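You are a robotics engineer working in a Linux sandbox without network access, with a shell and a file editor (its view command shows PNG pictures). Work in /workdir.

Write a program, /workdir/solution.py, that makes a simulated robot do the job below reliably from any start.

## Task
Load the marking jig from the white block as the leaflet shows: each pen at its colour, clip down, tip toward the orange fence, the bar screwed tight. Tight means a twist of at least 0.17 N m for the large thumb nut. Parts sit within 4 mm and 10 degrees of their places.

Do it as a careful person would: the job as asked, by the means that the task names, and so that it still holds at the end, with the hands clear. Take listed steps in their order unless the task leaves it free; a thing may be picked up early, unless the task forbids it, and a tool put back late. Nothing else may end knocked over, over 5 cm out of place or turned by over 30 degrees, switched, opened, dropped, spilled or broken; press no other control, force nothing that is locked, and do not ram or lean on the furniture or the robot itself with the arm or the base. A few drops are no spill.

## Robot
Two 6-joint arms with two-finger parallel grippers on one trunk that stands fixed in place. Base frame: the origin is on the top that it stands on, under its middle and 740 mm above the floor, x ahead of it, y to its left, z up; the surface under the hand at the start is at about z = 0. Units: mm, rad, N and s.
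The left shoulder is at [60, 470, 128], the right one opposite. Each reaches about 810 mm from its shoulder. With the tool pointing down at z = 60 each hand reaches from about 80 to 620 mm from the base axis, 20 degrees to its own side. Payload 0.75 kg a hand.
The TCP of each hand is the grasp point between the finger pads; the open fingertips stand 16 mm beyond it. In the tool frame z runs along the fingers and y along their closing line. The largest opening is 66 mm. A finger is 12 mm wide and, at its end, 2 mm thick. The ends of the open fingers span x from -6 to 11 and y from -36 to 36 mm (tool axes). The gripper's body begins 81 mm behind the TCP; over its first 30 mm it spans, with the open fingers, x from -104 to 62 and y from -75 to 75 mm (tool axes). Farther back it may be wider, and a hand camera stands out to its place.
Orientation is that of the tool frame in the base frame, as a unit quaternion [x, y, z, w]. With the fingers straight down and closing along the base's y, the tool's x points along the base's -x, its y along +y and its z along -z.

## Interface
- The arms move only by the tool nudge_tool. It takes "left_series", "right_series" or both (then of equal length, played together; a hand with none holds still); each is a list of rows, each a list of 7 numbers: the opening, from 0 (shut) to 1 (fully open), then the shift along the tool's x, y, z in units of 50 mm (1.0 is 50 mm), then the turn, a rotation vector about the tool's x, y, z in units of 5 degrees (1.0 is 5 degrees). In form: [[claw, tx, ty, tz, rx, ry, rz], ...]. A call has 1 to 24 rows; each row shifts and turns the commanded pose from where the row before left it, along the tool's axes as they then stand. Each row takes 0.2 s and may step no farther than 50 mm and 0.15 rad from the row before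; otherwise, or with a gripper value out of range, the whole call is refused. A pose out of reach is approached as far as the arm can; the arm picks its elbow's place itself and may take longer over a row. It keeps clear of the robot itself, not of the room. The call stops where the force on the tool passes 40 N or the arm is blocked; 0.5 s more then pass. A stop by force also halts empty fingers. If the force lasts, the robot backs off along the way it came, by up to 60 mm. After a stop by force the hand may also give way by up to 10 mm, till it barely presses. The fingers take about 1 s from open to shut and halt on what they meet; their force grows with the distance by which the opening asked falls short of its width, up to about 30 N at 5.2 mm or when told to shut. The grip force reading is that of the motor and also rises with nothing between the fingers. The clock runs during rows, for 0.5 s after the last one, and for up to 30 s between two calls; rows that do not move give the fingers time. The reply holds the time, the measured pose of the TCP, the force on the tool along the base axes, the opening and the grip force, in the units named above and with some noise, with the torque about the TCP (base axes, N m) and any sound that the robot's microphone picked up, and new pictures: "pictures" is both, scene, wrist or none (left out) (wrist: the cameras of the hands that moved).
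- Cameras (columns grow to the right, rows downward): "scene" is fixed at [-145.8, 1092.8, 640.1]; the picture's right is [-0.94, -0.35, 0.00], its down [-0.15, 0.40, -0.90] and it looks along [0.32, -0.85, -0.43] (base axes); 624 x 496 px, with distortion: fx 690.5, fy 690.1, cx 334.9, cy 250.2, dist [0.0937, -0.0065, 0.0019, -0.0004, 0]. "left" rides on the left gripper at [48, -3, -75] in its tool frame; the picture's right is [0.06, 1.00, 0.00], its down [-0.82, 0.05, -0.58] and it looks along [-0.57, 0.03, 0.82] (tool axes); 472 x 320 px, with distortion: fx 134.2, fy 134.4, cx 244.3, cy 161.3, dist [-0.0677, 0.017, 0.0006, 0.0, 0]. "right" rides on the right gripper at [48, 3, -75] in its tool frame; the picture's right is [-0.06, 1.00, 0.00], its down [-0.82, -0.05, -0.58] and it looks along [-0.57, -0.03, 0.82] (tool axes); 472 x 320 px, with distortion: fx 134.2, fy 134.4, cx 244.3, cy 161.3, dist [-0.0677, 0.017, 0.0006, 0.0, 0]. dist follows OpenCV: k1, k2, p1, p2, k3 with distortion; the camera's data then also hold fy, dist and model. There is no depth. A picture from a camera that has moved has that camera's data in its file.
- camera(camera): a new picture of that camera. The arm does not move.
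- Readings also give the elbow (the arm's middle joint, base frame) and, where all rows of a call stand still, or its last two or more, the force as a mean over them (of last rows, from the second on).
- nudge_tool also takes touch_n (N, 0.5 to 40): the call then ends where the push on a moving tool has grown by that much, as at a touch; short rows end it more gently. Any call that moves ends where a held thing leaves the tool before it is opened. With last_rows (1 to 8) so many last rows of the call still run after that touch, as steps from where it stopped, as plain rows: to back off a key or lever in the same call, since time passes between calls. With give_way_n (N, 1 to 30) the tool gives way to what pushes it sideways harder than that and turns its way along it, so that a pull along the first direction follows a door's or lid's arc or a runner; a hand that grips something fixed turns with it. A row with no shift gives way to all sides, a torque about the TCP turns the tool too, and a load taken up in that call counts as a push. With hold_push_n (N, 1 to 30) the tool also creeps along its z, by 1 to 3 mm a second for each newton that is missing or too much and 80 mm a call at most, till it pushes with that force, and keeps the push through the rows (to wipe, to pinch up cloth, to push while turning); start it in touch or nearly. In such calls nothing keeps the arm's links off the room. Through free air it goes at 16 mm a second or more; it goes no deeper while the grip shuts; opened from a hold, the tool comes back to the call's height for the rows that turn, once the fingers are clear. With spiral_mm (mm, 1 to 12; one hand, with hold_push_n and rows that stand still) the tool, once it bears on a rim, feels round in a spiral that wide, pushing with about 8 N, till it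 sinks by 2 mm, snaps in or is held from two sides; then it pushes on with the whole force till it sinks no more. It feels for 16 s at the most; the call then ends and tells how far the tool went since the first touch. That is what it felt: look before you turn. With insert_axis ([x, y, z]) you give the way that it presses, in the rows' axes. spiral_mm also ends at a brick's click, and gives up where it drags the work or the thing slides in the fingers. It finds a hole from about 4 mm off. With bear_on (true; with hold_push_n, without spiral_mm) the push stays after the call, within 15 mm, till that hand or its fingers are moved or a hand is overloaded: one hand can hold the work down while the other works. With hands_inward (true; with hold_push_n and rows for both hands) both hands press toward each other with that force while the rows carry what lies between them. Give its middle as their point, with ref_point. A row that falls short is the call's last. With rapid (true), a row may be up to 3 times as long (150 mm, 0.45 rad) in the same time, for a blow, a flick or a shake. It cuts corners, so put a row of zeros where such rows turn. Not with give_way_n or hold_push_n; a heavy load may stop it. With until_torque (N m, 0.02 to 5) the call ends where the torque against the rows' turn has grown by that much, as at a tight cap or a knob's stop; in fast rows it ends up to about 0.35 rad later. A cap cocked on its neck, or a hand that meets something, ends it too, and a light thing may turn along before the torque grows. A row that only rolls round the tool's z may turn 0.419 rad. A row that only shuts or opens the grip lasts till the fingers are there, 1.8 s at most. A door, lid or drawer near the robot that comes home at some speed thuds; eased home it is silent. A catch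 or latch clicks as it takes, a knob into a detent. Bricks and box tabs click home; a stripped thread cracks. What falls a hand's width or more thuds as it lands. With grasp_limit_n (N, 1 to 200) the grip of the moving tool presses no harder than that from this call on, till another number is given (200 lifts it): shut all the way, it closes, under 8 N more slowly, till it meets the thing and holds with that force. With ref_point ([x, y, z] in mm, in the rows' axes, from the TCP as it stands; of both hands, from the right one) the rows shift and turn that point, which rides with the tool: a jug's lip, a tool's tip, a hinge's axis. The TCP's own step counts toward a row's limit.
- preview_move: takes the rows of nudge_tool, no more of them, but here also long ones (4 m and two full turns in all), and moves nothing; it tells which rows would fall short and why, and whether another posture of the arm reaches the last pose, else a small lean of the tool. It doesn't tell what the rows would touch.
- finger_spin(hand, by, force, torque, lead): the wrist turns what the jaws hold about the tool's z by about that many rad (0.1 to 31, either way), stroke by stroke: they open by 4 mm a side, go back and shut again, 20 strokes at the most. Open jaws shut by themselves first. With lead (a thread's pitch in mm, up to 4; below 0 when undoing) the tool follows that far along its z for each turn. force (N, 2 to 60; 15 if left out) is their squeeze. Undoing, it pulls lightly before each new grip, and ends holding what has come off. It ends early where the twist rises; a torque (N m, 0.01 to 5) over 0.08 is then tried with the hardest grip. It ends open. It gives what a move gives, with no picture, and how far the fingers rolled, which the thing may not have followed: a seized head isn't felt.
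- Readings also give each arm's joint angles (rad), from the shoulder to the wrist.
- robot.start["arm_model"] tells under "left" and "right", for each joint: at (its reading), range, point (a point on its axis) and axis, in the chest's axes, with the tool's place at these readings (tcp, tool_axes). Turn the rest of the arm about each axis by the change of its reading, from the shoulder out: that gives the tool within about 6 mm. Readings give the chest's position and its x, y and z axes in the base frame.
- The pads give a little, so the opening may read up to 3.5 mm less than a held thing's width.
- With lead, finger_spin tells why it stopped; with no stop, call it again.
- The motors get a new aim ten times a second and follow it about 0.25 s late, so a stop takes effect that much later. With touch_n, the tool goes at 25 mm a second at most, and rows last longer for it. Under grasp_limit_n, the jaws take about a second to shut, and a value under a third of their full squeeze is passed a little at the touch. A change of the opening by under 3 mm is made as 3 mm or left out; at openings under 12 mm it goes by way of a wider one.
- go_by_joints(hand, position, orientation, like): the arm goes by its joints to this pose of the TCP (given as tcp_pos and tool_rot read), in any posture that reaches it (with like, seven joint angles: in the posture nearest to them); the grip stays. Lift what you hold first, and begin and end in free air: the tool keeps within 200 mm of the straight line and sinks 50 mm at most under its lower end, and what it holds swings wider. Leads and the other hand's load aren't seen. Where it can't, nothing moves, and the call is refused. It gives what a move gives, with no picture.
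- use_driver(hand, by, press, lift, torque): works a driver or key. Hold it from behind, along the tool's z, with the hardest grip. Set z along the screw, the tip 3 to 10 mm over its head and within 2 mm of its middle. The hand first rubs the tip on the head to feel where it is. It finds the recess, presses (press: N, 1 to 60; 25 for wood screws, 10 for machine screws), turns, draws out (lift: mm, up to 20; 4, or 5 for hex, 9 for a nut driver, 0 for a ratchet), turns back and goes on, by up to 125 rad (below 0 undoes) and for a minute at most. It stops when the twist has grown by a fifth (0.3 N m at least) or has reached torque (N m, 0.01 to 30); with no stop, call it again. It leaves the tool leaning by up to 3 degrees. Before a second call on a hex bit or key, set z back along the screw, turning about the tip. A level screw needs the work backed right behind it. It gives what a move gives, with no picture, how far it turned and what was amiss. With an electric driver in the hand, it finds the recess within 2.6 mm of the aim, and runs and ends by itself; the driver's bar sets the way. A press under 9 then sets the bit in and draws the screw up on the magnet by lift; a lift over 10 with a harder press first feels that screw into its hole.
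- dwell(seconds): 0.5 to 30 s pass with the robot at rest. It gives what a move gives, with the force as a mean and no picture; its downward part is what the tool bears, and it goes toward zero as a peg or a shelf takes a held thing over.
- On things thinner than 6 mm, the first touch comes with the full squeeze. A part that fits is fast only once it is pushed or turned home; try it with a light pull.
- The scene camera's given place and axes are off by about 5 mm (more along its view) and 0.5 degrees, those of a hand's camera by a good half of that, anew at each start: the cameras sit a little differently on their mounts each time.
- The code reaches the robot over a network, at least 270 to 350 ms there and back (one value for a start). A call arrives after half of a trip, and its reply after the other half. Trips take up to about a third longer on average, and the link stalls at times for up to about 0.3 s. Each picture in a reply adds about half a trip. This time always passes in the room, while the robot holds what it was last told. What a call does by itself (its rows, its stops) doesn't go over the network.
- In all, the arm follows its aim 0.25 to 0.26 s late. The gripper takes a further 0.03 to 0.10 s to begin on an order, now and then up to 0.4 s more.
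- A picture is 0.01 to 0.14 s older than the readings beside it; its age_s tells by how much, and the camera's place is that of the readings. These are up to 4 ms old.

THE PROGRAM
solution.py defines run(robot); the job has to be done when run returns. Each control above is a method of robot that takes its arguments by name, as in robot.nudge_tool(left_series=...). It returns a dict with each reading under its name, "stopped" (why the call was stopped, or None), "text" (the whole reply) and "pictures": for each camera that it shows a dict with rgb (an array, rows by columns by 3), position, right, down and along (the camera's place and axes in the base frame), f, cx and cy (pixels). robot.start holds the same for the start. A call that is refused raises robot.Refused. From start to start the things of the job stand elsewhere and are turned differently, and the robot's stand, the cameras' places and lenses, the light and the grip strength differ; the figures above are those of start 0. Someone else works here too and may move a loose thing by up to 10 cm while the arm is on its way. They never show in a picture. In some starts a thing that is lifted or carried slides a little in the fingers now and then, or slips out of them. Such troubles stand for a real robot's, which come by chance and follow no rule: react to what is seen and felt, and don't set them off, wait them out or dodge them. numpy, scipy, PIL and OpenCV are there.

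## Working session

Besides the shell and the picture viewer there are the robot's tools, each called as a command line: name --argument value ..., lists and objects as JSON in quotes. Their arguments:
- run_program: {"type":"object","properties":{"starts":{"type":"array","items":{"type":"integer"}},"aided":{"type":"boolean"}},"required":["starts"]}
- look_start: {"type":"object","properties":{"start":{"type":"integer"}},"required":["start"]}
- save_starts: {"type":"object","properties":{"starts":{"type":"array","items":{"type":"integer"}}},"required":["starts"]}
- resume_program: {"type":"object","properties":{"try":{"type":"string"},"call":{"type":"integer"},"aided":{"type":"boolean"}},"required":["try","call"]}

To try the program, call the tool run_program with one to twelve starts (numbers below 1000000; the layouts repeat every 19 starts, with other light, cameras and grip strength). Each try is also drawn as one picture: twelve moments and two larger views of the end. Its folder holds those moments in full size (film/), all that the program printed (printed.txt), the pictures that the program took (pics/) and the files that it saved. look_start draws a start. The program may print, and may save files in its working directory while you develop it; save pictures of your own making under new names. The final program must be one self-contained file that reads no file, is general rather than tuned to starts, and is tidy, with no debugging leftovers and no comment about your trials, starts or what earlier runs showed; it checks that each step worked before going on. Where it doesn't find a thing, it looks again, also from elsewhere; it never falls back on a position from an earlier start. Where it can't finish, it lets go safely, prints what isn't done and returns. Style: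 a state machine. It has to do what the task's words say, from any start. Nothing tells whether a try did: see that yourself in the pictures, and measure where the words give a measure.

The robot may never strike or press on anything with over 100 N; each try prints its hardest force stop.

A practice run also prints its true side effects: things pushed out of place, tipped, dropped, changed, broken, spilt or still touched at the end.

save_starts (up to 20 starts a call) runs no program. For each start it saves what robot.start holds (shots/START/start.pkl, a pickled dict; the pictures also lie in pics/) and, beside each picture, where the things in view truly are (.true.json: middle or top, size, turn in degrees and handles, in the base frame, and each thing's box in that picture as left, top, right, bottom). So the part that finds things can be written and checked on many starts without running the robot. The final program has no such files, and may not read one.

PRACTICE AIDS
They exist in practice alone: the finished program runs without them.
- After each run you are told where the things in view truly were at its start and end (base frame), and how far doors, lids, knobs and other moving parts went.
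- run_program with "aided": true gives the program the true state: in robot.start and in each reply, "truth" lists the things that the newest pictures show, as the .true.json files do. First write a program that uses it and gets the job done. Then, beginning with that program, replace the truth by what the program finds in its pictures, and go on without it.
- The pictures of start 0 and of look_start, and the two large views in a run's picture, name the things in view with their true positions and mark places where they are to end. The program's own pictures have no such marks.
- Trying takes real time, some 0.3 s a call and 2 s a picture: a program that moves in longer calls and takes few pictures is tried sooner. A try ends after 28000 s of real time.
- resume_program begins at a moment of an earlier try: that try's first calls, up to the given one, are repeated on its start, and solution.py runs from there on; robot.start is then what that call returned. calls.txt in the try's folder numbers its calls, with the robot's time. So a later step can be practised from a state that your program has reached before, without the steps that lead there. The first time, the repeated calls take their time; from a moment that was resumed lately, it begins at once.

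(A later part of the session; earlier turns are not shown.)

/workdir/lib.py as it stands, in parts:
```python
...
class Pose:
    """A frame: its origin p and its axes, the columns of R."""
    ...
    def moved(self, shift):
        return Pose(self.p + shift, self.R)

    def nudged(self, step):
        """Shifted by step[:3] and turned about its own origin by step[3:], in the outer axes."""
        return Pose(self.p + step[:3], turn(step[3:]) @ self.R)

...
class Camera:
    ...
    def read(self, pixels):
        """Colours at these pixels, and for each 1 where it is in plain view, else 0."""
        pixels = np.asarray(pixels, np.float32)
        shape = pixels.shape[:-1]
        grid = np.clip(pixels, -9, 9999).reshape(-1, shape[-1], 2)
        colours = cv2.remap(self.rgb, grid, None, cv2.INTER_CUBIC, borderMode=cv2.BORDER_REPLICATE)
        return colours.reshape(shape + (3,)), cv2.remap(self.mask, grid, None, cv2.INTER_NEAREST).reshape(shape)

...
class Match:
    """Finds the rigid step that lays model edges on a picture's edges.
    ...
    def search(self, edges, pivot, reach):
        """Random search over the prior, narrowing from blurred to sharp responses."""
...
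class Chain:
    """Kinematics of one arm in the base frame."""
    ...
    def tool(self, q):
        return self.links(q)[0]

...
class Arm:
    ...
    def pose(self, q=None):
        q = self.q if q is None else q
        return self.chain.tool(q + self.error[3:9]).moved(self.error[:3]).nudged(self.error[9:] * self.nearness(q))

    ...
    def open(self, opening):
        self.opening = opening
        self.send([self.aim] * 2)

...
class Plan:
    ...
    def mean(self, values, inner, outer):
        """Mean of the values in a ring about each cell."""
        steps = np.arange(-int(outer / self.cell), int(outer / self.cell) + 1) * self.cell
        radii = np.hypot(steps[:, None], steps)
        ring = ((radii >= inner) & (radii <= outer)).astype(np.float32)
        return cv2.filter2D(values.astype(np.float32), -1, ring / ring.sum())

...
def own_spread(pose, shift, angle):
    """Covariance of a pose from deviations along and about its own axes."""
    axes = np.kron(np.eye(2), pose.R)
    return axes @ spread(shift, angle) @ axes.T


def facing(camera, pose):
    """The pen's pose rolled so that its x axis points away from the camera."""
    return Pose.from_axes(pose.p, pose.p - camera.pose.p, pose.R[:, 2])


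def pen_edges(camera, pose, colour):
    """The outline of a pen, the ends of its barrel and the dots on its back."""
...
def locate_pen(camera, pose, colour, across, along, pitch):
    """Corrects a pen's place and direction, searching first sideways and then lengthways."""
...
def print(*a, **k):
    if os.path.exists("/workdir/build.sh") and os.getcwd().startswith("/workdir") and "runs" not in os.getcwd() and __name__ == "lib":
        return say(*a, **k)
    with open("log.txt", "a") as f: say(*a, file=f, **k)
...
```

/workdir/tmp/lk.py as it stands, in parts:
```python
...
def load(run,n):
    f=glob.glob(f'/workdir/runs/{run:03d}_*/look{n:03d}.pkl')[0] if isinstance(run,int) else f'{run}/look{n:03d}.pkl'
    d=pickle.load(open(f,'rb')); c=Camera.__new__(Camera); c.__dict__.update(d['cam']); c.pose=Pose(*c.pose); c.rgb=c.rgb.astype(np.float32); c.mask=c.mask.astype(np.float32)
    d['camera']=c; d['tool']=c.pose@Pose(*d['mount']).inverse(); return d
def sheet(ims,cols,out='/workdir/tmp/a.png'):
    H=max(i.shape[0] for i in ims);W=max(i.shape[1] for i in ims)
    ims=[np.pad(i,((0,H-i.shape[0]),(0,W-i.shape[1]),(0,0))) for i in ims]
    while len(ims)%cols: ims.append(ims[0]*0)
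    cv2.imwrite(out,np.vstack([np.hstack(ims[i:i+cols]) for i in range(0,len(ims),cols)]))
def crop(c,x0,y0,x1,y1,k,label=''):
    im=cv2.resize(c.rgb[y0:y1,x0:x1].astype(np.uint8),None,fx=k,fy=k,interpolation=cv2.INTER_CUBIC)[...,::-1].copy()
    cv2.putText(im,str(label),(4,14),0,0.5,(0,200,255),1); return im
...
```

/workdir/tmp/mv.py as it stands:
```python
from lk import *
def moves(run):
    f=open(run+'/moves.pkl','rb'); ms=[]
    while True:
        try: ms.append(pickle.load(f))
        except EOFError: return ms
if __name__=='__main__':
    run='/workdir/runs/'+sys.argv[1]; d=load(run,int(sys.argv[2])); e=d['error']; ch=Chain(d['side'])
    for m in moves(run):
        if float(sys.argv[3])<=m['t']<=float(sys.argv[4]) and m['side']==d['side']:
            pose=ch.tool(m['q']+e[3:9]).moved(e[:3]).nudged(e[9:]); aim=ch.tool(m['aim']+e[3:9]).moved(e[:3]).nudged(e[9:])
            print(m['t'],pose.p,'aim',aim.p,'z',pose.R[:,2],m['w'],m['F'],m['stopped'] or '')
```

```bash
cd /workdir && grep -n -B6 -A16 "fell short" runs/020_start63/log.txt | grep -v settle | cut -c1-170 | head -24; cd tmp; python3 - <<'EOF'
from mv import *
for run in ('020_start63','020_start69'):
    ms=moves('/workdir/runs/'+run); k=0
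    for i,m in enumerate(ms):
        if 'reach' in m['text'] or (np.linalg.norm(Chain(m['side']).tool(m['q']).p-Chain(m['side']).tool(m['aim']).p)>25):
            ch=Chain(m['side']); print(run,m['t'],m['side'],'prev',ms[i-1]['q'],ch.tool(ms[i-1]['q']).p,'\n q',m['q'],ch.tool(m['q']).p,'\n aim',m['aim'],ch.tool(m['aim']).p,ch.tool(m['aim']).R[:,0],ch.tool(m['aim']).R[:,2],m['text'][-100:].replace('\n',' ')); k+=1
            if k>1: break
EOF
grep -n "reach" ../runs/020_start63/calls.txt | cut -c1-400 | head -3;  sed -n 1,3p ../runs/020_start63/calls.txt | cut -c1-300; grep "nut plan" ../runs/020_start69/log.txt | head -3
```

```text
150-look 66 left t=604 n=443 good=0.88 tool [0.3 0.1 0.3] [-0.2  0.   0.1] HELD pen [ 4.14 -0.99  6.4 ] tilt 89 yaw -84.0
151-   hold [-0.78 -0.    5.87] 12.1 0.74
153:lay_pen: the left hand fell short of its aim
154-== recover t 611.7 calls 243 cpu 83 9
155-== return_pen t 614.0 calls 244 cpu 83 9
156-look 67 left t=614 n=412 good=0.91 tool [-0.2  0.4  0. ] [-0.1  0.  -0. ] HELD pen [ 4.84 -0.98 -0.96] tilt 90 yaw -92.0
157-   hold [ 2.49 -0.   -8.14] 7.0 0.69
158-look 68 left t=622 n=87 good=0.76 tool [ 1.4 -0.8 -0.6] [-0.3 -0.   0.1] HELD pen [ 2.3  -0.17  6.63] tilt 7 yaw 86.0
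159-   hold [ 2.32 -0.    1.57] -3.0 0.74
161-== turn_pen t 632.5 calls 252 cpu 85 9
162-look 69 left t=640 n=144 good=0.74 tool [-0.2  0.8  1.2] [ 0.1 -0.4  0.1] 
163-turn_pen: there is no pen in hole 9
164-== recover t 640.3 calls 255 cpu 85 9
165-== search_pens t 648.9 calls 259 cpu 85 9
166-look 70 left t=652 n=527 good=0.87 tool [ 0.1 -0.1  0.2] [ 0.1 -0.1 -0.1] 
167-look 71 left t=654 n=319 good=0.86 tool [0.3 0.2 0.4] [-0.1  0.  -0. ] 
168-look 72 left t=658 n=228 good=0.91 tool [ 0.9 -0.   0.1] [0.  0.1 0.1] 
169-look 73 left t=660 n=180 good=0.71 tool [-0.4  0.4  0.5] [ 0.  -0.3  0. ] 
020_start63 121.3 left prev [ 1.26  0.41  1.71 -0.63  0.93 -1.51] [292.31  57.37  50.16] 
 q [ 1.26  0.41  1.71 -0.63  0.92 -1.51] [293.03  55.55  51.81] 
 aim [ 1.26  0.36  1.7  -0.64  0.92 -1.51] [297.08  49.2   77.48] [0.85 0.05 0.52] [ 0.52 -0.07 -0.85]  chest position: [-0.1, -0.0, 128.2] chest axes: [[1.0, 0.0, 0.0], [0.0, 1.0, 0.0], [0.0, 0.0, 1.0]]
020_start63 332.6 left prev [ 1.29  0.56  1.45 -0.6   1.04 -1.56] [296.15   4.43  51.71] 
 q [ 1.29  0.56  1.46 -0.59  1.03 -1.55] [295.4    5.42  49.96] 
 aim [ 1.28  0.5   1.46 -0.59  1.02 -1.56] [297.74   3.83  74.85] [0.86 0.04 0.51] [ 0.52 -0.06 -0.85]  chest position: [-0.1, -0.0, 128.2] chest axes: [[1.0, 0.0, 0.0], [0.0, 1.0, 0.0], [0.0, 0.0, 1.0]]
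020_start69 349.1 left prev [ 1.37  0.53  1.56 -0.61  1.05 -1.47] [254.25  19.96  36.8 ] 
 q [ 1.37  0.47  1.52 -0.57  1.13 -1.53] [252.73  21.49  73.77] 
 aim [ 1.37  0.42  1.51 -0.57  1.14 -1.53] [251.19  14.75  99.04] [0.86 0.02 0.51] [ 0.51 -0.03 -0.86] ] chest position: [0.0, -0.0, 128.1] chest axes: [[1.0, 0.0, 0.0], [0.0, 1.0, 0.0], [0.0, 0.0, 1.0]]
020_start69 495.5 left prev [ 1.38  0.68  1.26 -0.54  1.18 -1.54] [252.52 -32.23  40.08] 
 q [ 1.38  0.63  1.21 -0.51  1.26 -1.61] [252.66 -32.36  79.08] 
 aim [ 1.38  0.58  1.19 -0.51  1.26 -1.61] [252.34 -36.32 109.36] [0.88 0.03 0.48] [ 0.48 -0.04 -0.88] ] chest position: [0.0, -0.0, 128.1] chest axes: [[1.0, 0.0, 0.0], [0.0, 1.0, 0.0], [0.0, 0.0, 1.0]]
1 1.1 s go_by_joints
2 2.3 s go_by_joints
3 5.6 s nudge_tool
   nut plan [ 65.3  -86.51   7.5 ] [0. 0. 1.] right False [ 0.  0. -1.] [-0.71  0.71  0.  ] 44
   nut plan [ 65.32 -86.58   7.5 ] [0. 0. 1.] right False [ 0.  0. -1.] [-0.71  0.71  0.  ] 44
   nut plan [ 65.5  -86.67   7.5 ] [0. 0. 1.] right False [ 0.  0. -1.] [-0.71  0.71  0.  ] 44
```

```bash
cd /workdir && sed -n 143,153p runs/020_start63/log.txt | cut -c1-170; cd tmp; python3 mv.py 020_start63 66 585 614; python3 - <<'EOF'
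from mv import *
ms=moves('/workdir/runs/020_start63')
for m in ms:
    if 604<m['t']<613: print(m['t'],m['q'],m['aim'])
ms=moves('/workdir/runs/020_start69')
L=open('/workdir/runs/020_start69/log.txt').read().split('\n')
i=[k for k,l in enumerate(L) if 'fell short' in l][0]; print('\n'.join(L[i-6:i+2]))
run='/workdir/runs/020_start63'
sheet([crop(load(run,n)['camera'],120,20,380,260,1.5,n) for n in (65,66,67,68,69)],3)
EOF
```

```text
look 64 left t=586 n=158 good=0.58 tool [ 0.5 -0.7  0.1] [-0.1  0.   0.1] 
== lay_pen t 589.8 calls 232 cpu 79 9
look 65 left t=596 n=503 good=0.89 tool [-0.4  0.5 -1.3] [ 0.1 -0.  -0.3] HELD pen [-2.17 -1.07  5.93] tilt 89 yaw -85.0
   hold [-3.76 -0.   -2.13] 9.7 0.66
      settle [-2.6  1.2 -3.3] -> [-1.8 -0.9 -1.1] [-0.5  0.   0. ]
      settle [-1.8 -0.9 -1.1] -> [-1.5 -1.1 -1. ] [-0.6  0.   0. ]
      settle [-1.5 -1.1 -1. ] -> [0.1 0.3 0.7] [-0.4 -0.1 -0.1]
look 66 left t=604 n=443 good=0.88 tool [0.3 0.1 0.3] [-0.2  0.   0.1] HELD pen [ 4.14 -0.99  6.4 ] tilt 89 yaw -84.0
   hold [-0.78 -0.    5.87] 12.1 0.74
      settle [-2.7  0.4 -1.9] -> [ 1.6 -3.3  3.1] [-1.3 -0.8  0.2]
lay_pen: the left hand fell short of its aim
585.7 [427.5  286.55  87.21] aim [426.99 286.39  90.54] z [ 0.   -0.86 -0.51] 10.5 [-0.1, 0.5, 2.9] 
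589.8 [427.4  286.74 139.76] aim [429.11 287.16 159.66] z [ 0.   -0.85 -0.52] 10.5 [-0.4, 0.1, -4.8] 
596.4 [ 301.71 -114.67   58.68] aim [ 299.94 -114.85   68.19] z [ 0.5  -0.14 -0.86] 10.5 [-0.8, 8.6, 0.0] 
600.3 [ 308.13 -116.89   52.28] aim [ 309.22 -116.61   59.68] z [ 0.35 -0.17 -0.92] 10.5 [-2.3, 4.0, 3.5] 
601.6 [ 307.33 -114.84   50.09] aim [ 303.92 -115.72   57.36] z [ 0.35 -0.15 -0.93] 10.5 [-1.7, 5.3, 1.5] 
602.9 [ 307.09 -114.63   49.95] aim [ 303.1  -116.35   57.38] z [ 0.35 -0.15 -0.93] 10.5 [-0.4, 6.1, 2.1] 
604.1 [ 305.48 -115.97   48.21] aim [ 302.38 -117.03   57.41] z [ 0.34 -0.16 -0.93] 10.5 [1.8, -5.8, 3.5] 
607.9 [ 309.68 -114.82   57.32] aim [ 310.14 -114.77   65.75] z [ 0.15 -0.17 -0.97] 10.5 [-3.0, 7.0, 1.6] 
609.3 [ 305.45 -111.07   52.23] aim [ 303.97 -112.73   64.32] z [ 0.13 -0.15 -0.98] 10.5 [-0.4, 2.5, 1.3] 
610.6 [ 308.45 -117.06   60.09] aim [ 309.43 -123.23   91.41] z [ 0.15 -0.18 -0.97] 10.5 [-1.0, 1.9, -1.8] 
604.1 [ 1.28  0.98  0.62 -0.32  1.26 -1.75] [ 1.28  0.96  0.64 -0.32  1.25 -1.75]
607.9 [ 1.21  1.12  0.29 -0.1   1.49 -1.9 ] [ 1.2   1.09  0.32 -0.09  1.47 -1.9 ]
609.3 [ 1.21  1.14  0.26 -0.09  1.53 -1.9 ] [ 1.21  1.09  0.32 -0.09  1.49 -1.9 ]
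610.6 [ 1.21  1.15  0.23 -0.09  1.51 -1.9 ] [ 1.21  1.09  0.24 -0.09  1.49 -1.9 ]
   bar seat [ 0.94  0.09  2.07  0.36  0.06 -0.04] 88 0.65
== lift_nut t 851.5 calls 361 cpu 100 
look 95 right t=870 n=183 good=0.91 tool [ 0.1 -0.8  0.1] [-0.2  0.1 -0.1] 
   nut plan [ 65.3  -86.51   7.5 ] [0. 0. 1.] right False [ 0.  0. -1.] [-0.71  0.71  0.  ] 44
look 96 right t=885 n=175 good=0.93 tool [ 0.  -0.5 -0.2] [-0.   0.1  0.1] 
   nut shift [-0.23 -0.07  0.  ]
lift_nut: the right hand fell short of its aim
== recover t 888.9 calls 371 cpu 104 
```

View /workdir/tmp/a.png

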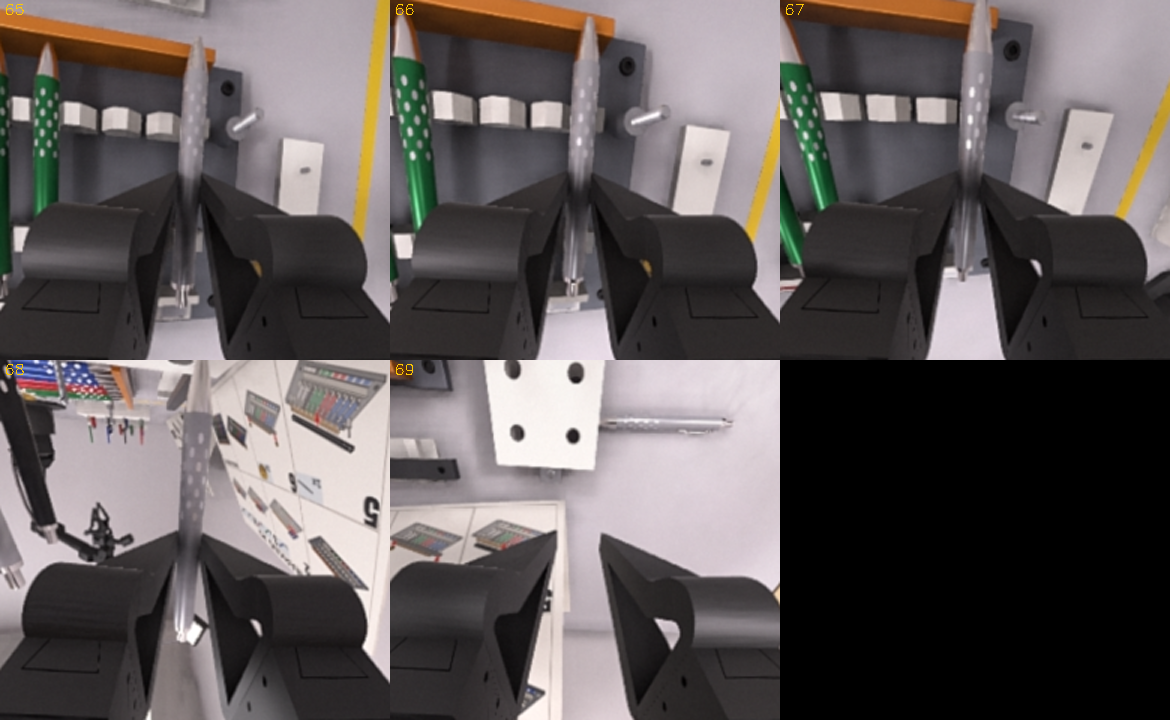

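```bash
cd /workdir/tmp && cat > g6.py <<'EOF'
from lk import *
import os,re
rows=[]
for run in sorted(glob.glob('/workdir/runs/01[689]_*')+glob.glob('/workdir/runs/020_*')):
    L=[l for l in open(run+'/log.txt') if 'settle' not in l]; k=None
    for i,l in enumerate(L):
        if l.startswith('== '): k=0 if 'lay_pen' in l else None
        if k is not None and 'HELD pen' in l:
            n=int(l.split()[1]); v=np.array(re.search(r'HELD pen \[(.*?)\]',l).group(1).split(),float); tilt=int(re.search(r'tilt (\d+)',l).group(1))
            rows.append((run,n,k,v,tilt,L[i+1].strip())); k+=1
pickle.dump(rows,open('g6.pkl','wb'))
for k in (0,1):
    V=np.array([r[3] for r in rows if r[2]==k]); m=np.median(V,0); print(k,len(V),m,np.percentile(np.abs(V-m),[68,90],axis=0), Counter(r[4] for r in rows if r[2]==k))
    for r in rows:
        if r[2]==k and (np.linalg.norm((r[3]-m)[[0,2]])>2.2 or abs(r[4]-90)>2 or float(r[5].split()[-1])<0.68): print('  ',r[0][14:],r[1],r[3]-m,r[4],r[5])
EOF
python3 g6.py
```

```text
0 229 [-1.72 -0.08  2.07] [[0.63 0.53 1.17]
 [0.98 0.88 2.28]] Counter({90: 98, 89: 86, 91: 30, 87: 7, 88: 5, 92: 3})
   016_start42 15 [-0.18  0.8   3.25] 89 hold [-0.28 -0.    3.77] 0.07055172840272587 0.82
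   016_start42 50 [-0.35 -0.04  2.71] 89 hold [-0.15 -0.    2.87] -0.13631638255961953 0.82
   016_start42 62 [ 0.81 -0.25 -1.21] 87 hold [ 0.63 -0.   -1.61] -0.7722972930983399 0.77
   016_start42 76 [ 0.86  0.08 -0.35] 89 hold [0.59 0.   0.09] -1.3138755609777863 0.63
   016_start43 64 [ 0.44  0.   -1.41] 88 hold [ 1.11  0.   -2.24] -0.008133587536107337 0.56
   016_start44 15 [-1.14 -1.18  2.12] 89 hold [ 0.02 -0.    2.66] 0.6467558461602277 0.72
   016_start44 29 [-0.59 -0.11  0.68] 90 hold [-0.3  -0.    0.53] 1.4203125178868636 0.65
   016_start44 36 [0.36 0.59 0.11] 89 hold [ 0.06 -0.    0.52] 0.3569963208381003 0.63
   016_start44 43 [ 0.53 -0.41 -0.36] 90 hold [-0.04 -0.   -0.06] 0.6719517010866689 0.66
   016_start44 64 [-0.03 -0.98 -0.53] 89 hold [ 1.55 -0.   -1.66] 2.09499885110566 0.58
   016_start45 64 [ 0.25 -0.61  0.22] 87 hold [ 0.98 -0.   -1.18] -0.1138409743004913 0.67
   016_start45 71 [ 1.24 -0.42  0.42] 87 hold [ 2.09 -0.    0.22] -1.864490215493019 0.72
   016_start46 15 [-1.42  0.51  1.78] 89 hold [-0.28  0.    2.23] 0.9718452053928828 0.79
   016_start46 65 [ 0.3  -0.19  0.2 ] 90 hold [ 0.38 -0.   -1.53] 2.086101746312463 0.65
   016_start47 58 [ 0.79  1.05 -2.27] 89 hold [ 0.51 -0.   -1.13] 0.19680598815317857 0.78
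   016_start47 65 [ 1.51  0.09 -2.35] 90 hold [ 0.61 -0.   -1.39] 1.0687460382342495 0.7
   018_start36 15 [-0.77  0.18  3.59] 90 hold [-0.26 -0.    2.86] 0.4 0.79
   018_start36 50 [ 0.42 -0.46  2.41] 90 hold [-0.03 -0.    1.62] 0.4 0.8
   018_start41 15 [-0.61  0.44  3.02] 89 hold [ 0.12 -0.    2.64] 0.3 0.76
   018_start41 51 [-0.34 -0.39  3.17] 90 hold [-0.41 -0.    3.04] 1.5 0.73
   018_start41 65 [ 0.4  -0.86  1.72] 90 hold [ 0.09 -0.   -0.01] 4.1 0.64
   018_start41 73 [ 0.04  0.25 -0.49] 90 hold [ 0.38 -0.   -0.57] 1.3 0.64
   018_start47 67 [ 2.24  0.58 -2.65] 88 hold [ 0.06 -0.   -0.83] -1.1 0.65
   019_start48 45 [-0.72  0.5   2.91] 90 hold [ 0.39 -0.    0.71] 0.4 0.78
   019_start48 67 [-0.86  0.45 -2.21] 87 hold [ 0.44 -0.   -1.63] -1.4 0.81
   019_start49 15 [-1.9   1.61  1.26] 89 hold [ 0.31 -0.    2.08] 0.2 0.8
   019_start49 27 [-1.02  1.21  0.55] 87 hold [ 0.6  -0.    1.45] -1.3 0.79
   019_start50 34 [-0.97  0.01  3.67] 92 hold [-0.57 -0.    3.33] 2.5 0.77
   019_start51 156 [-0.47 -0.45  2.33] 90 hold [-0.22 -0.    2.39] 1.0 0.76
   019_start51 176 [ 0.42  0.72 -1.62] 87 hold [ 0.62 -0.   -1.51] -1.0 0.77
   020_start57 87 [-0.64  0.23  1.24] 90 hold [0.22 0.   0.33] 0.4 0.67
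   020_start58 15 [-0.81  0.04  2.16] 88 hold [-0.16 -0.    2.78] -0.1 0.77
   020_start58 69 [-1.39 -0.16  3.61] 89 hold [-5.01 -0.   -0.03] 7.7 0.59
   020_start58 82 [ 0.59 -0.61 -0.53] 89 hold [ 1.13 -0.   -2.01] 2.1 0.59
   020_start58 89 [ 0.87 -0.24 -1.04] 90 hold [ 1.  -0.  -1.8] 2.6 0.67
   020_start59 131 [ 1.   -0.36 -3.04] 90 hold [ 0.46  0.   -1.65] 0.2 0.69
   020_start61 15 [-0.1   0.56  2.76] 89 hold [ 0.18 -0.    2.94] -0.8 0.75
   020_start61 51 [-0.63 -0.19  2.63] 89 hold [-0.26 -0.    2.24] 0.6 0.81
   020_start62 66 [-0.16  0.17 -0.07] 90 hold [ 0.62 -0.   -0.93] 0.4 0.66
   020_start63 15 [-0.63 -0.84  3.6 ] 90 hold [-0.2  -0.    3.74] 0.4 0.81
   020_start63 36 [ 0.1  -0.65  2.64] 89 hold [-0.12 -0.    2.61] 0.6 0.8
   020_start63 50 [-0.14 -0.46  2.39] 89 hold [ 0.07 -0.    1.77] -0.1 0.8
   020_start63 65 [-0.45 -0.99  3.86] 89 hold [-3.76 -0.   -2.13] 9.7 0.66
   020_start69 15 [-1.77  0.3   3.15] 89 hold [ 0.15 -0.    2.85] -0.1 0.82
   020_start69 53 [-1.09 -0.5   2.23] 90 hold [-0.63  0.    2.27] 1.7 0.78
   020_start71 15 [-0.62 -0.24  2.14] 90 hold [ 0.79 -0.    2.17] -0.5 0.8
   020_start72 15 [-1.4  -0.76  3.75] 90 hold [-0.48 -0.    4.5 ] 0.6 0.86
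   020_start72 37 [-0.43 -0.41  2.97] 89 hold [-0.1  -0.    2.93] 0.0 0.8
   020_start72 51 [-0.04 -0.6   3.25] 89 hold [-0.17  0.    2.77] -0.6 0.85
   020_start73 15 [-1.21  1.4   2.08] 90 hold [-0.07 -0.    2.19] 1.5 0.81
   020_start73 75 [ 0.98 -0.34 -1.71] 87 hold [ 1.17  0.   -2.22] -1.5 0.73
1 227 [-0.94 -0.15  2.1 ] [[0.56 0.49 0.89]
 [0.97 0.84 1.53]] Counter({90: 102, 89: 67, 91: 32, 88: 11, 92: 7, 87: 6, 86: 1, 81: 1})
   016_start42 51 [-0.01 -0.06  2.25] 89 hold [-0.01 -0.    2.85] -0.45982726689576703 0.87
   016_start42 63 [ 1.44 -0.3  -2.06] 87 hold [ 1.12  0.   -1.55] -1.8663678665674348 0.82
   016_start43 65 [ 1.05 -0.8  -1.4 ] 91 hold [ 1.24  0.   -2.53] 2.4653506455009127 0.66
   016_start44 16 [ 0.33 -0.17  2.45] 89 hold [ 0.07 -0.    2.58] 0.5783299365382343 0.75
   016_start44 58 [-0.04  0.    0.35] 90 hold [-0.31  0.   -0.15] 1.211712209366401 0.67
   016_start45 16 [0.07 0.04 2.42] 89 hold [-0.24  0.    2.45] 0.5685721718733935 0.87
   016_start45 65 [ 0.44 -0.82 -0.74] 87 hold [ 0.64 -0.   -1.02] -0.09583717818734852 0.66
   016_start46 66 [-0.93 -0.67  0.15] 88 hold [-0.22 -0.   -0.25] 0.1686955900583211 0.67
   016_start47 66 [ 0.34 -0.74 -1.61] 90 hold [ 0.65  0.   -1.38] 1.223525169432265 0.6
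   016_start47 73 [ 0.24 -0.44 -1.58] 90 hold [ 0.5   0.   -0.71] 0.9671919255383715 0.63
   018_start36 65 [-1.92 -0.57  1.57] 89 hold [-1.48 -0.    1.39] -0.2 0.68
   018_start36 80 [ 1.3  -0.18 -1.91] 89 hold [ 0.72 -0.   -0.99] -0.1 0.83
   018_start41 66 [ 0.02 -0.8   1.24] 86 hold [-0.22 -0.   -0.75] -1.6 0.64
   019_start48 46 [0.15 0.63 3.78] 91 hold [-0.14 -0.    3.23] 2.1 0.88
   019_start48 107 [-1.05 -0.15  3.07] 87 hold [-0.49  0.    2.15] -1.8 0.83
   020_start58 70 [3.71 0.12 1.98] 81 hold [-0.89 -0.    2.5 ] -0.7 0.66
   020_start61 30 [-0.53 -0.07  2.99] 90 hold [-0.31 -0.    2.35] 1.1 0.78
   020_start63 66 [ 5.08 -0.84  4.3 ] 89 hold [-0.78 -0.    5.87] 12.1 0.74
   020_start67 66 [-0.57  0.21  3.73] 88 hold [-0.13  0.    2.28] -1.7 0.74
   020_start67 74 [-0.88  0.    0.83] 87 hold [-0.44  0.    0.58] -1.3 0.82
   020_start69 68 [-0.93 -0.87  2.17] 87 hold [-0.8   0.    1.43] -1.6 0.75
   020_start71 68 [-1.23  0.91  1.13] 88 hold [-1.83 -0.    0.29] 1.2 0.65
   020_start73 66 [-0.64  0.18 -0.03] 87 hold [-0.65 -0.    0.22] -1.8 0.73
```

```bash
cd /workdir/tmp && cat > g7.py <<'EOF'
from lk import *
import os
from multiprocessing import Pool
def fit(camera,start,colour,prior,reach):
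    def view(step,_): return pen_edges(camera,start.nudged(step),colour), start.nudged(step).p
    m=Match(view,prior,reach); return start.nudged(m.step),m
def one(r):
    d=load(r[0],r[1]); c=d['camera']; tool=d['tool']; k,p,R,colour=d['held']; pose=tool@Pose(p,R)
    t=min(d['truth'],key=lambda t:np.linalg.norm(t['centre']-pose.p)); out={}
    def rec(name,po,good): out[name]=np.r_[po.p-t['centre'],np.degrees(np.arcsin(po.R[2,2]))+0*t['tilt'],good]
    rec('none',pose,0)
    a,m=locate_pen(c,pose,colour,0.4,3,1.2); rec('old',a,m.good)
    for name,(depth,along,pitch) in dict(A=(2,2,1),B=(2,2,0.3),C=(1.2,1.5,0.5)).items():
        best=None
        for s in (0,3.5):
            start=pose.moved(tool.R[:,2]*s)
            pr=own_spread(facing(c,start),(depth,0.4,along),(0.4,pitch,0.01))
            for reach in (0,12):
                a,m=fit(c,start,colour,pr,reach); sc=m.good-0.008*np.linalg.norm(a.p-pose.p)
                if best is None or sc>best[0]: best=sc,a,m
        rec(name,best[1],best[2].good)
    return colour,r[2],out,r[0][14:],r[1]
rows=[r for r in pickle.load(open('g6.pkl','rb')) if not (('63' in r[0] and r[1]==66) or ('58' in r[0] and r[1]==70))]
rows=[r for i,r in enumerate(rows) if i%3==0 or r[1]>60]
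with Pool(2) as p: R=p.map(one,rows,10)
pickle.dump(R,open('g7.pkl','wb'))
for name in R[0][2]:
    for grp in (('blue','red','green'),('grey',),('black',)):
        A=np.array([r[2][name] for r in R if r[0] in grp]); print(name,grp[0],len(A),'mean',A.mean(0),'sd',A.std(0),'max x,z',np.abs(A-A.mean(0)).max(0)[[0,2]],'ming',A[:,4].min().round(2))
EOF
time python3 g7.py
```

```text
none blue 138 mean [-0.35 -0.1   2.41 -0.13  0.  ] sd [0.54 0.38 0.92 0.24 0.  ] max x,z [1.92 2.95] ming 0.0
none grey 99 mean [-0.39 -0.08  2.57 -0.18  0.  ] sd [0.85 0.39 1.47 0.26 0.  ] max x,z [5.06 7.53] ming 0.0
none black 38 mean [-0.14 -0.11  1.97 -0.17  0.  ] sd [0.34 0.32 0.67 0.32 0.  ] max x,z [0.75 1.48] ming 0.0
old blue 138 mean [-0.21  0.13  2.29  0.48  0.8 ] sd [0.35 0.45 0.38 0.82 0.05] max x,z [1.69 2.66] ming 0.63
old grey 99 mean [-0.33 -0.03  3.33  0.26  0.72] sd [0.72 0.46 1.39 1.19 0.07] max x,z [3.6  8.42] ming 0.52
old black 38 mean [-0.17  0.2   2.17  0.83  0.8 ] sd [0.33 0.36 0.39 0.82 0.06] max x,z [0.71 0.73] ming 0.68
A blue 138 mean [-0.17  0.14  2.28  0.42  0.79] sd [0.32 0.44 0.31 0.72 0.05] max x,z [0.68 0.71] ming 0.64
A grey 99 mean [-0.29 -0.03  3.3   0.17  0.72] sd [0.69 0.46 1.52 0.87 0.07] max x,z [ 4.26 10.12] ming 0.52
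A black 38 mean [-0.11  0.17  2.17  0.71  0.79] sd [0.32 0.34 0.38 0.75 0.06] max x,z [0.72 0.72] ming 0.65
B blue 138 mean [-0.02  0.15  2.34  0.01  0.77] sd [0.45 0.43 0.45 0.29 0.06] max x,z [1.46 2.85] ming 0.63
B grey 99 mean [-0.23 -0.02  3.16 -0.11  0.7 ] sd [0.75 0.45 1.55 0.29 0.08] max x,z [ 3.84 10.33] ming 0.46
B black 38 mean [0.2  0.23 2.21 0.02 0.77] sd [0.43 0.32 0.38 0.31 0.07] max x,z [0.95 0.75] ming 0.62
C blue 138 mean [-0.08  0.14  2.3   0.19  0.78] sd [0.38 0.44 0.38 0.44 0.05] max x,z [1.36 2.64] ming 0.64
C grey 99 mean [-0.26 -0.06  3.02 -0.04  0.71] sd [0.83 0.42 1.23 0.44 0.08] max x,z [5.83 8.52] ming 0.38
C black 38 mean [0.08 0.19 2.18 0.29 0.78] sd [0.37 0.31 0.38 0.4  0.07] max x,z [0.83 0.74] ming 0.65
real	3m41.298s
user	6m55.018s
sys	0m16.087s
```

```bash
cd /workdir && for s in 71 72; do echo "--- $s"; grep -v "settle\|stroke" runs/020_start$s/log.txt | sed -n '/== lift_nut/,$p' | grep -v "^look.*\] $" | sed -e 's/t=[0-9]* n=.*HELD/HELD/' -e 's/ calls.*//' | cut -c1-120 | grep -v "height\|STOP.*torque\|rim\|== recover" | head -48; done
```

```text
--- 71
== lift_nut t 865.0
   nut plan [ 247.08 -297.1     7.6 ] [0. 0. 1.] right True [ 0.  0. -1.] [-1.  0.  0.] 44
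   nut shift [0.27 0.63 0.  ]
   nut shift [-0.04  0.72  0.  ]
      STOP 887.3 stopped in row 7 (right hand): the held thing left the tool; the commanded pose is now the measured one
lift_nut: stopped in row 7 (right hand): the held thing left the tool; the commanded pose is now the measured one
the nut has slipped out of the right hand
== lift_nut t 896.3
   nut plan [ 178.9 -191.6    7.5] [0. 0. 1.] right True [ 0.  0. -1.] [-1.  0.  0.] 44
   nut shift [-0.75  0.3   0.  ]
   nut shift [0.3  0.85 0.  ]
== set_nut t 913.8
look 99 right HELD nut [ 0.15  0.25 -0.45] tilt 1 yaw -42.0
   hole in hand [-0.21 -0.15 -0.  ]
look 100 right HELD nut [-0.19  0.09  0.14] tilt 1 yaw -42.0
   hole in hand [-0.07  0.05 -0.  ]
   nut on [-0.02 -0.12 -0.13]
look 101 right HELD nut [ 0.07  0.09 -0.63] tilt 0 yaw -42.0
   hole in hand [-0.03 -0.51  0.  ]
== screw_nut t 930.2
      STOP 1030.2 stopped in row 8 (right hand): the force on the tool passed its limit at 63 N (the readings are from a
screw_nut: stopped in row 8 (right hand): the force on the tool passed its limit at 63 N (the readings are from after th
== screw_nut t 1040.1
== lift_nut t 1085.9
== survey t 1085.9
   survey [('nut', array([ 253., -278.,    8.]))] [507.2   -2.71  -3.34]
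== lift_nut t 1106.1
   nut plan [ 252.41 -276.37   12.5 ] [0.17 0.98 0.  ] right False [-0.12 -0.7  -0.71] [ 0.12  0.7  -0.71] 44
== hand_nut_over t 1131.3
   handover [160.  -60.    7.5] [0. 0. 1.] [ 0.32 -0.56 -0.77]
look 114 right HELD nut [-1.36  1.17  1.39] tilt 5 yaw 49.0
== lift_nut t 1153.3
   nut plan [163.06 -60.89   7.5 ] [0. 0. 1.] left True [ 0.  0. -1.] [-1.  0.  0.] 44
   nut shift [-0.71  0.18  0.  ]
   nut shift [-0.16 -1.63  0.  ]
== set_nut t 1183.7
look 118 left HELD nut [-0.4   0.44  0.56] tilt 0 yaw 48.0
   hole in hand [ 0.03 -0.09  0.  ]
look 119 left HELD nut [-0.21 -0.4   3.87] tilt 2 yaw 45.0
   hole in hand [-1.95 -0.15  0.  ]
set_nut: the nut has slid in the fingers
== hand_nut_over t 1193.5
   handover [160.  140.    7.5] [0. 0. 1.] [ 0.  0. -1.]
look 120 left HELD nut [-0.92 -0.32  4.2 ] tilt 2 yaw -135.0
== lift_nut t 1214.5
   nut plan [160.51 141.87   7.5 ] [0. 0. 1.] left True [ 0.  0. -1.] [-1.  0.  0.] 44
   nut shift [-0.28 -0.06  0.  ]
   nut shift [0.48 1.72 0.  ]
--- 72
== lift_nut t 959.8
   nut plan [ 117.2  -290.71    7.5 ] [0. 0. 1.] right True [ 0.  0. -1.] [-1.  0.  0.] 44
   nut shift [-0.28 -0.02  0.  ]
   nut shift [-0.72 -0.92  0.  ]
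== set_nut t 981.0
look 110 right HELD nut [-0.47 -0.67  0.02] tilt 1 yaw -1.0
   hole in hand [-0.13  0.02  0.  ]
look 111 right HELD nut [ 0.01 -0.09  0.84] tilt 0 yaw -1.0
   hole in hand [-0.06  0.08  0.  ]
   nut on [-0.73 -0.04  1.11]
look 112 right HELD nut [-0.62  0.04  0.58] tilt 0 yaw 0.0
   hole in hand [-0.42  0.15  0.  ]
== screw_nut t 995.3
== lift_nut t 1131.0
   nut plan [191.17 -93.96   7.5 ] [0. 0. 1.] left True [ 0.  0. -1.] [-1.  0.  0.] 44
   nut shift [-0.26  0.34  0.  ]
lift_nut: the left fingers shut to 0.0 mm instead of 23.3
== lift_nut t 1167.9
   nut plan [191.19 -93.84   7.5 ] [0. 0. 1.] left True [ 0.  0. -1.] [-1.  0.  0.] 44
   nut shift [-0.62  0.24  0.  ]
lift_nut: the left fingers shut to 14.4 mm instead of 23.3
== lift_nut t 1205.0
   nut plan [190.48 -83.22  12.5 ] [ 0.03 -1.    0.  ] right False [-0.02  0.71 -0.71] [-0.02  0.71  0.71] 32
== hand_nut_over t 1231.3
   handover [160.  -60.    7.5] [0. 0. 1.] [-0.64  0.   -0.77]
look 123 right HELD nut [-1.84 -0.46 -0.02] tilt 5 yaw -45.0
== lift_nut t 1253.3
   nut plan [159.25 -59.25   7.5 ] [0. 0. 1.] left True [ 0.  0. -1.] [-1.  0.  0.] 44
   nut shift [-0.6   0.12  0.  ]
lift_nut: the left fingers shut to 14.4 mm instead of 23.3
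== lift_nut t 1294.6
   nut plan [158.83 -50.84  12.5 ] [ 0.03 -1.    0.  ] right False [-0.01  0.26 -0.97] [ 0.03 -0.97 -0.26] 44
== hand_nut_over t 1312.9
   handover [160.  -60.   12.5] [1.   0.   0.09] [-0.17  0.   -0.98]
look 129 right HELD nut [-0.01 -0.23 -0.12] tilt 85 yaw 85.0
== lift_nut t 1329.1
   nut plan [159.74 -59.14  12.5 ] [1. 0. 0.] right False [-0.5   0.   -0.87] [-0.87  0.    0.5 ] 44
== hand_nut_over t 1350.6
   handover [160.  -60.    7.5] [0. 0. 1.] [ 0.66  0.38 -0.64]
look 133 right HELD nut [-0.71  1.23 -0.18] tilt 10 yaw 74.0
== lift_nut t 1368.6
   nut plan [161.1  -60.57   7.5 ] [0. 0. 1.] left True [ 0.  0. -1.] [-1.  0.  0.] 44
   nut shift [-0.51  0.24  0.  ]
   nut shift [-0.97  3.6   0.  ]
== set_nut t 1398.1
look 137 left HELD nut [-1.   -0.18  0.04] tilt 2 yaw 86.0
   hole in hand [0.01 0.02 0.  ]
look 138 left HELD nut [0.1  0.12 0.72] tilt 3 yaw 86.0
```

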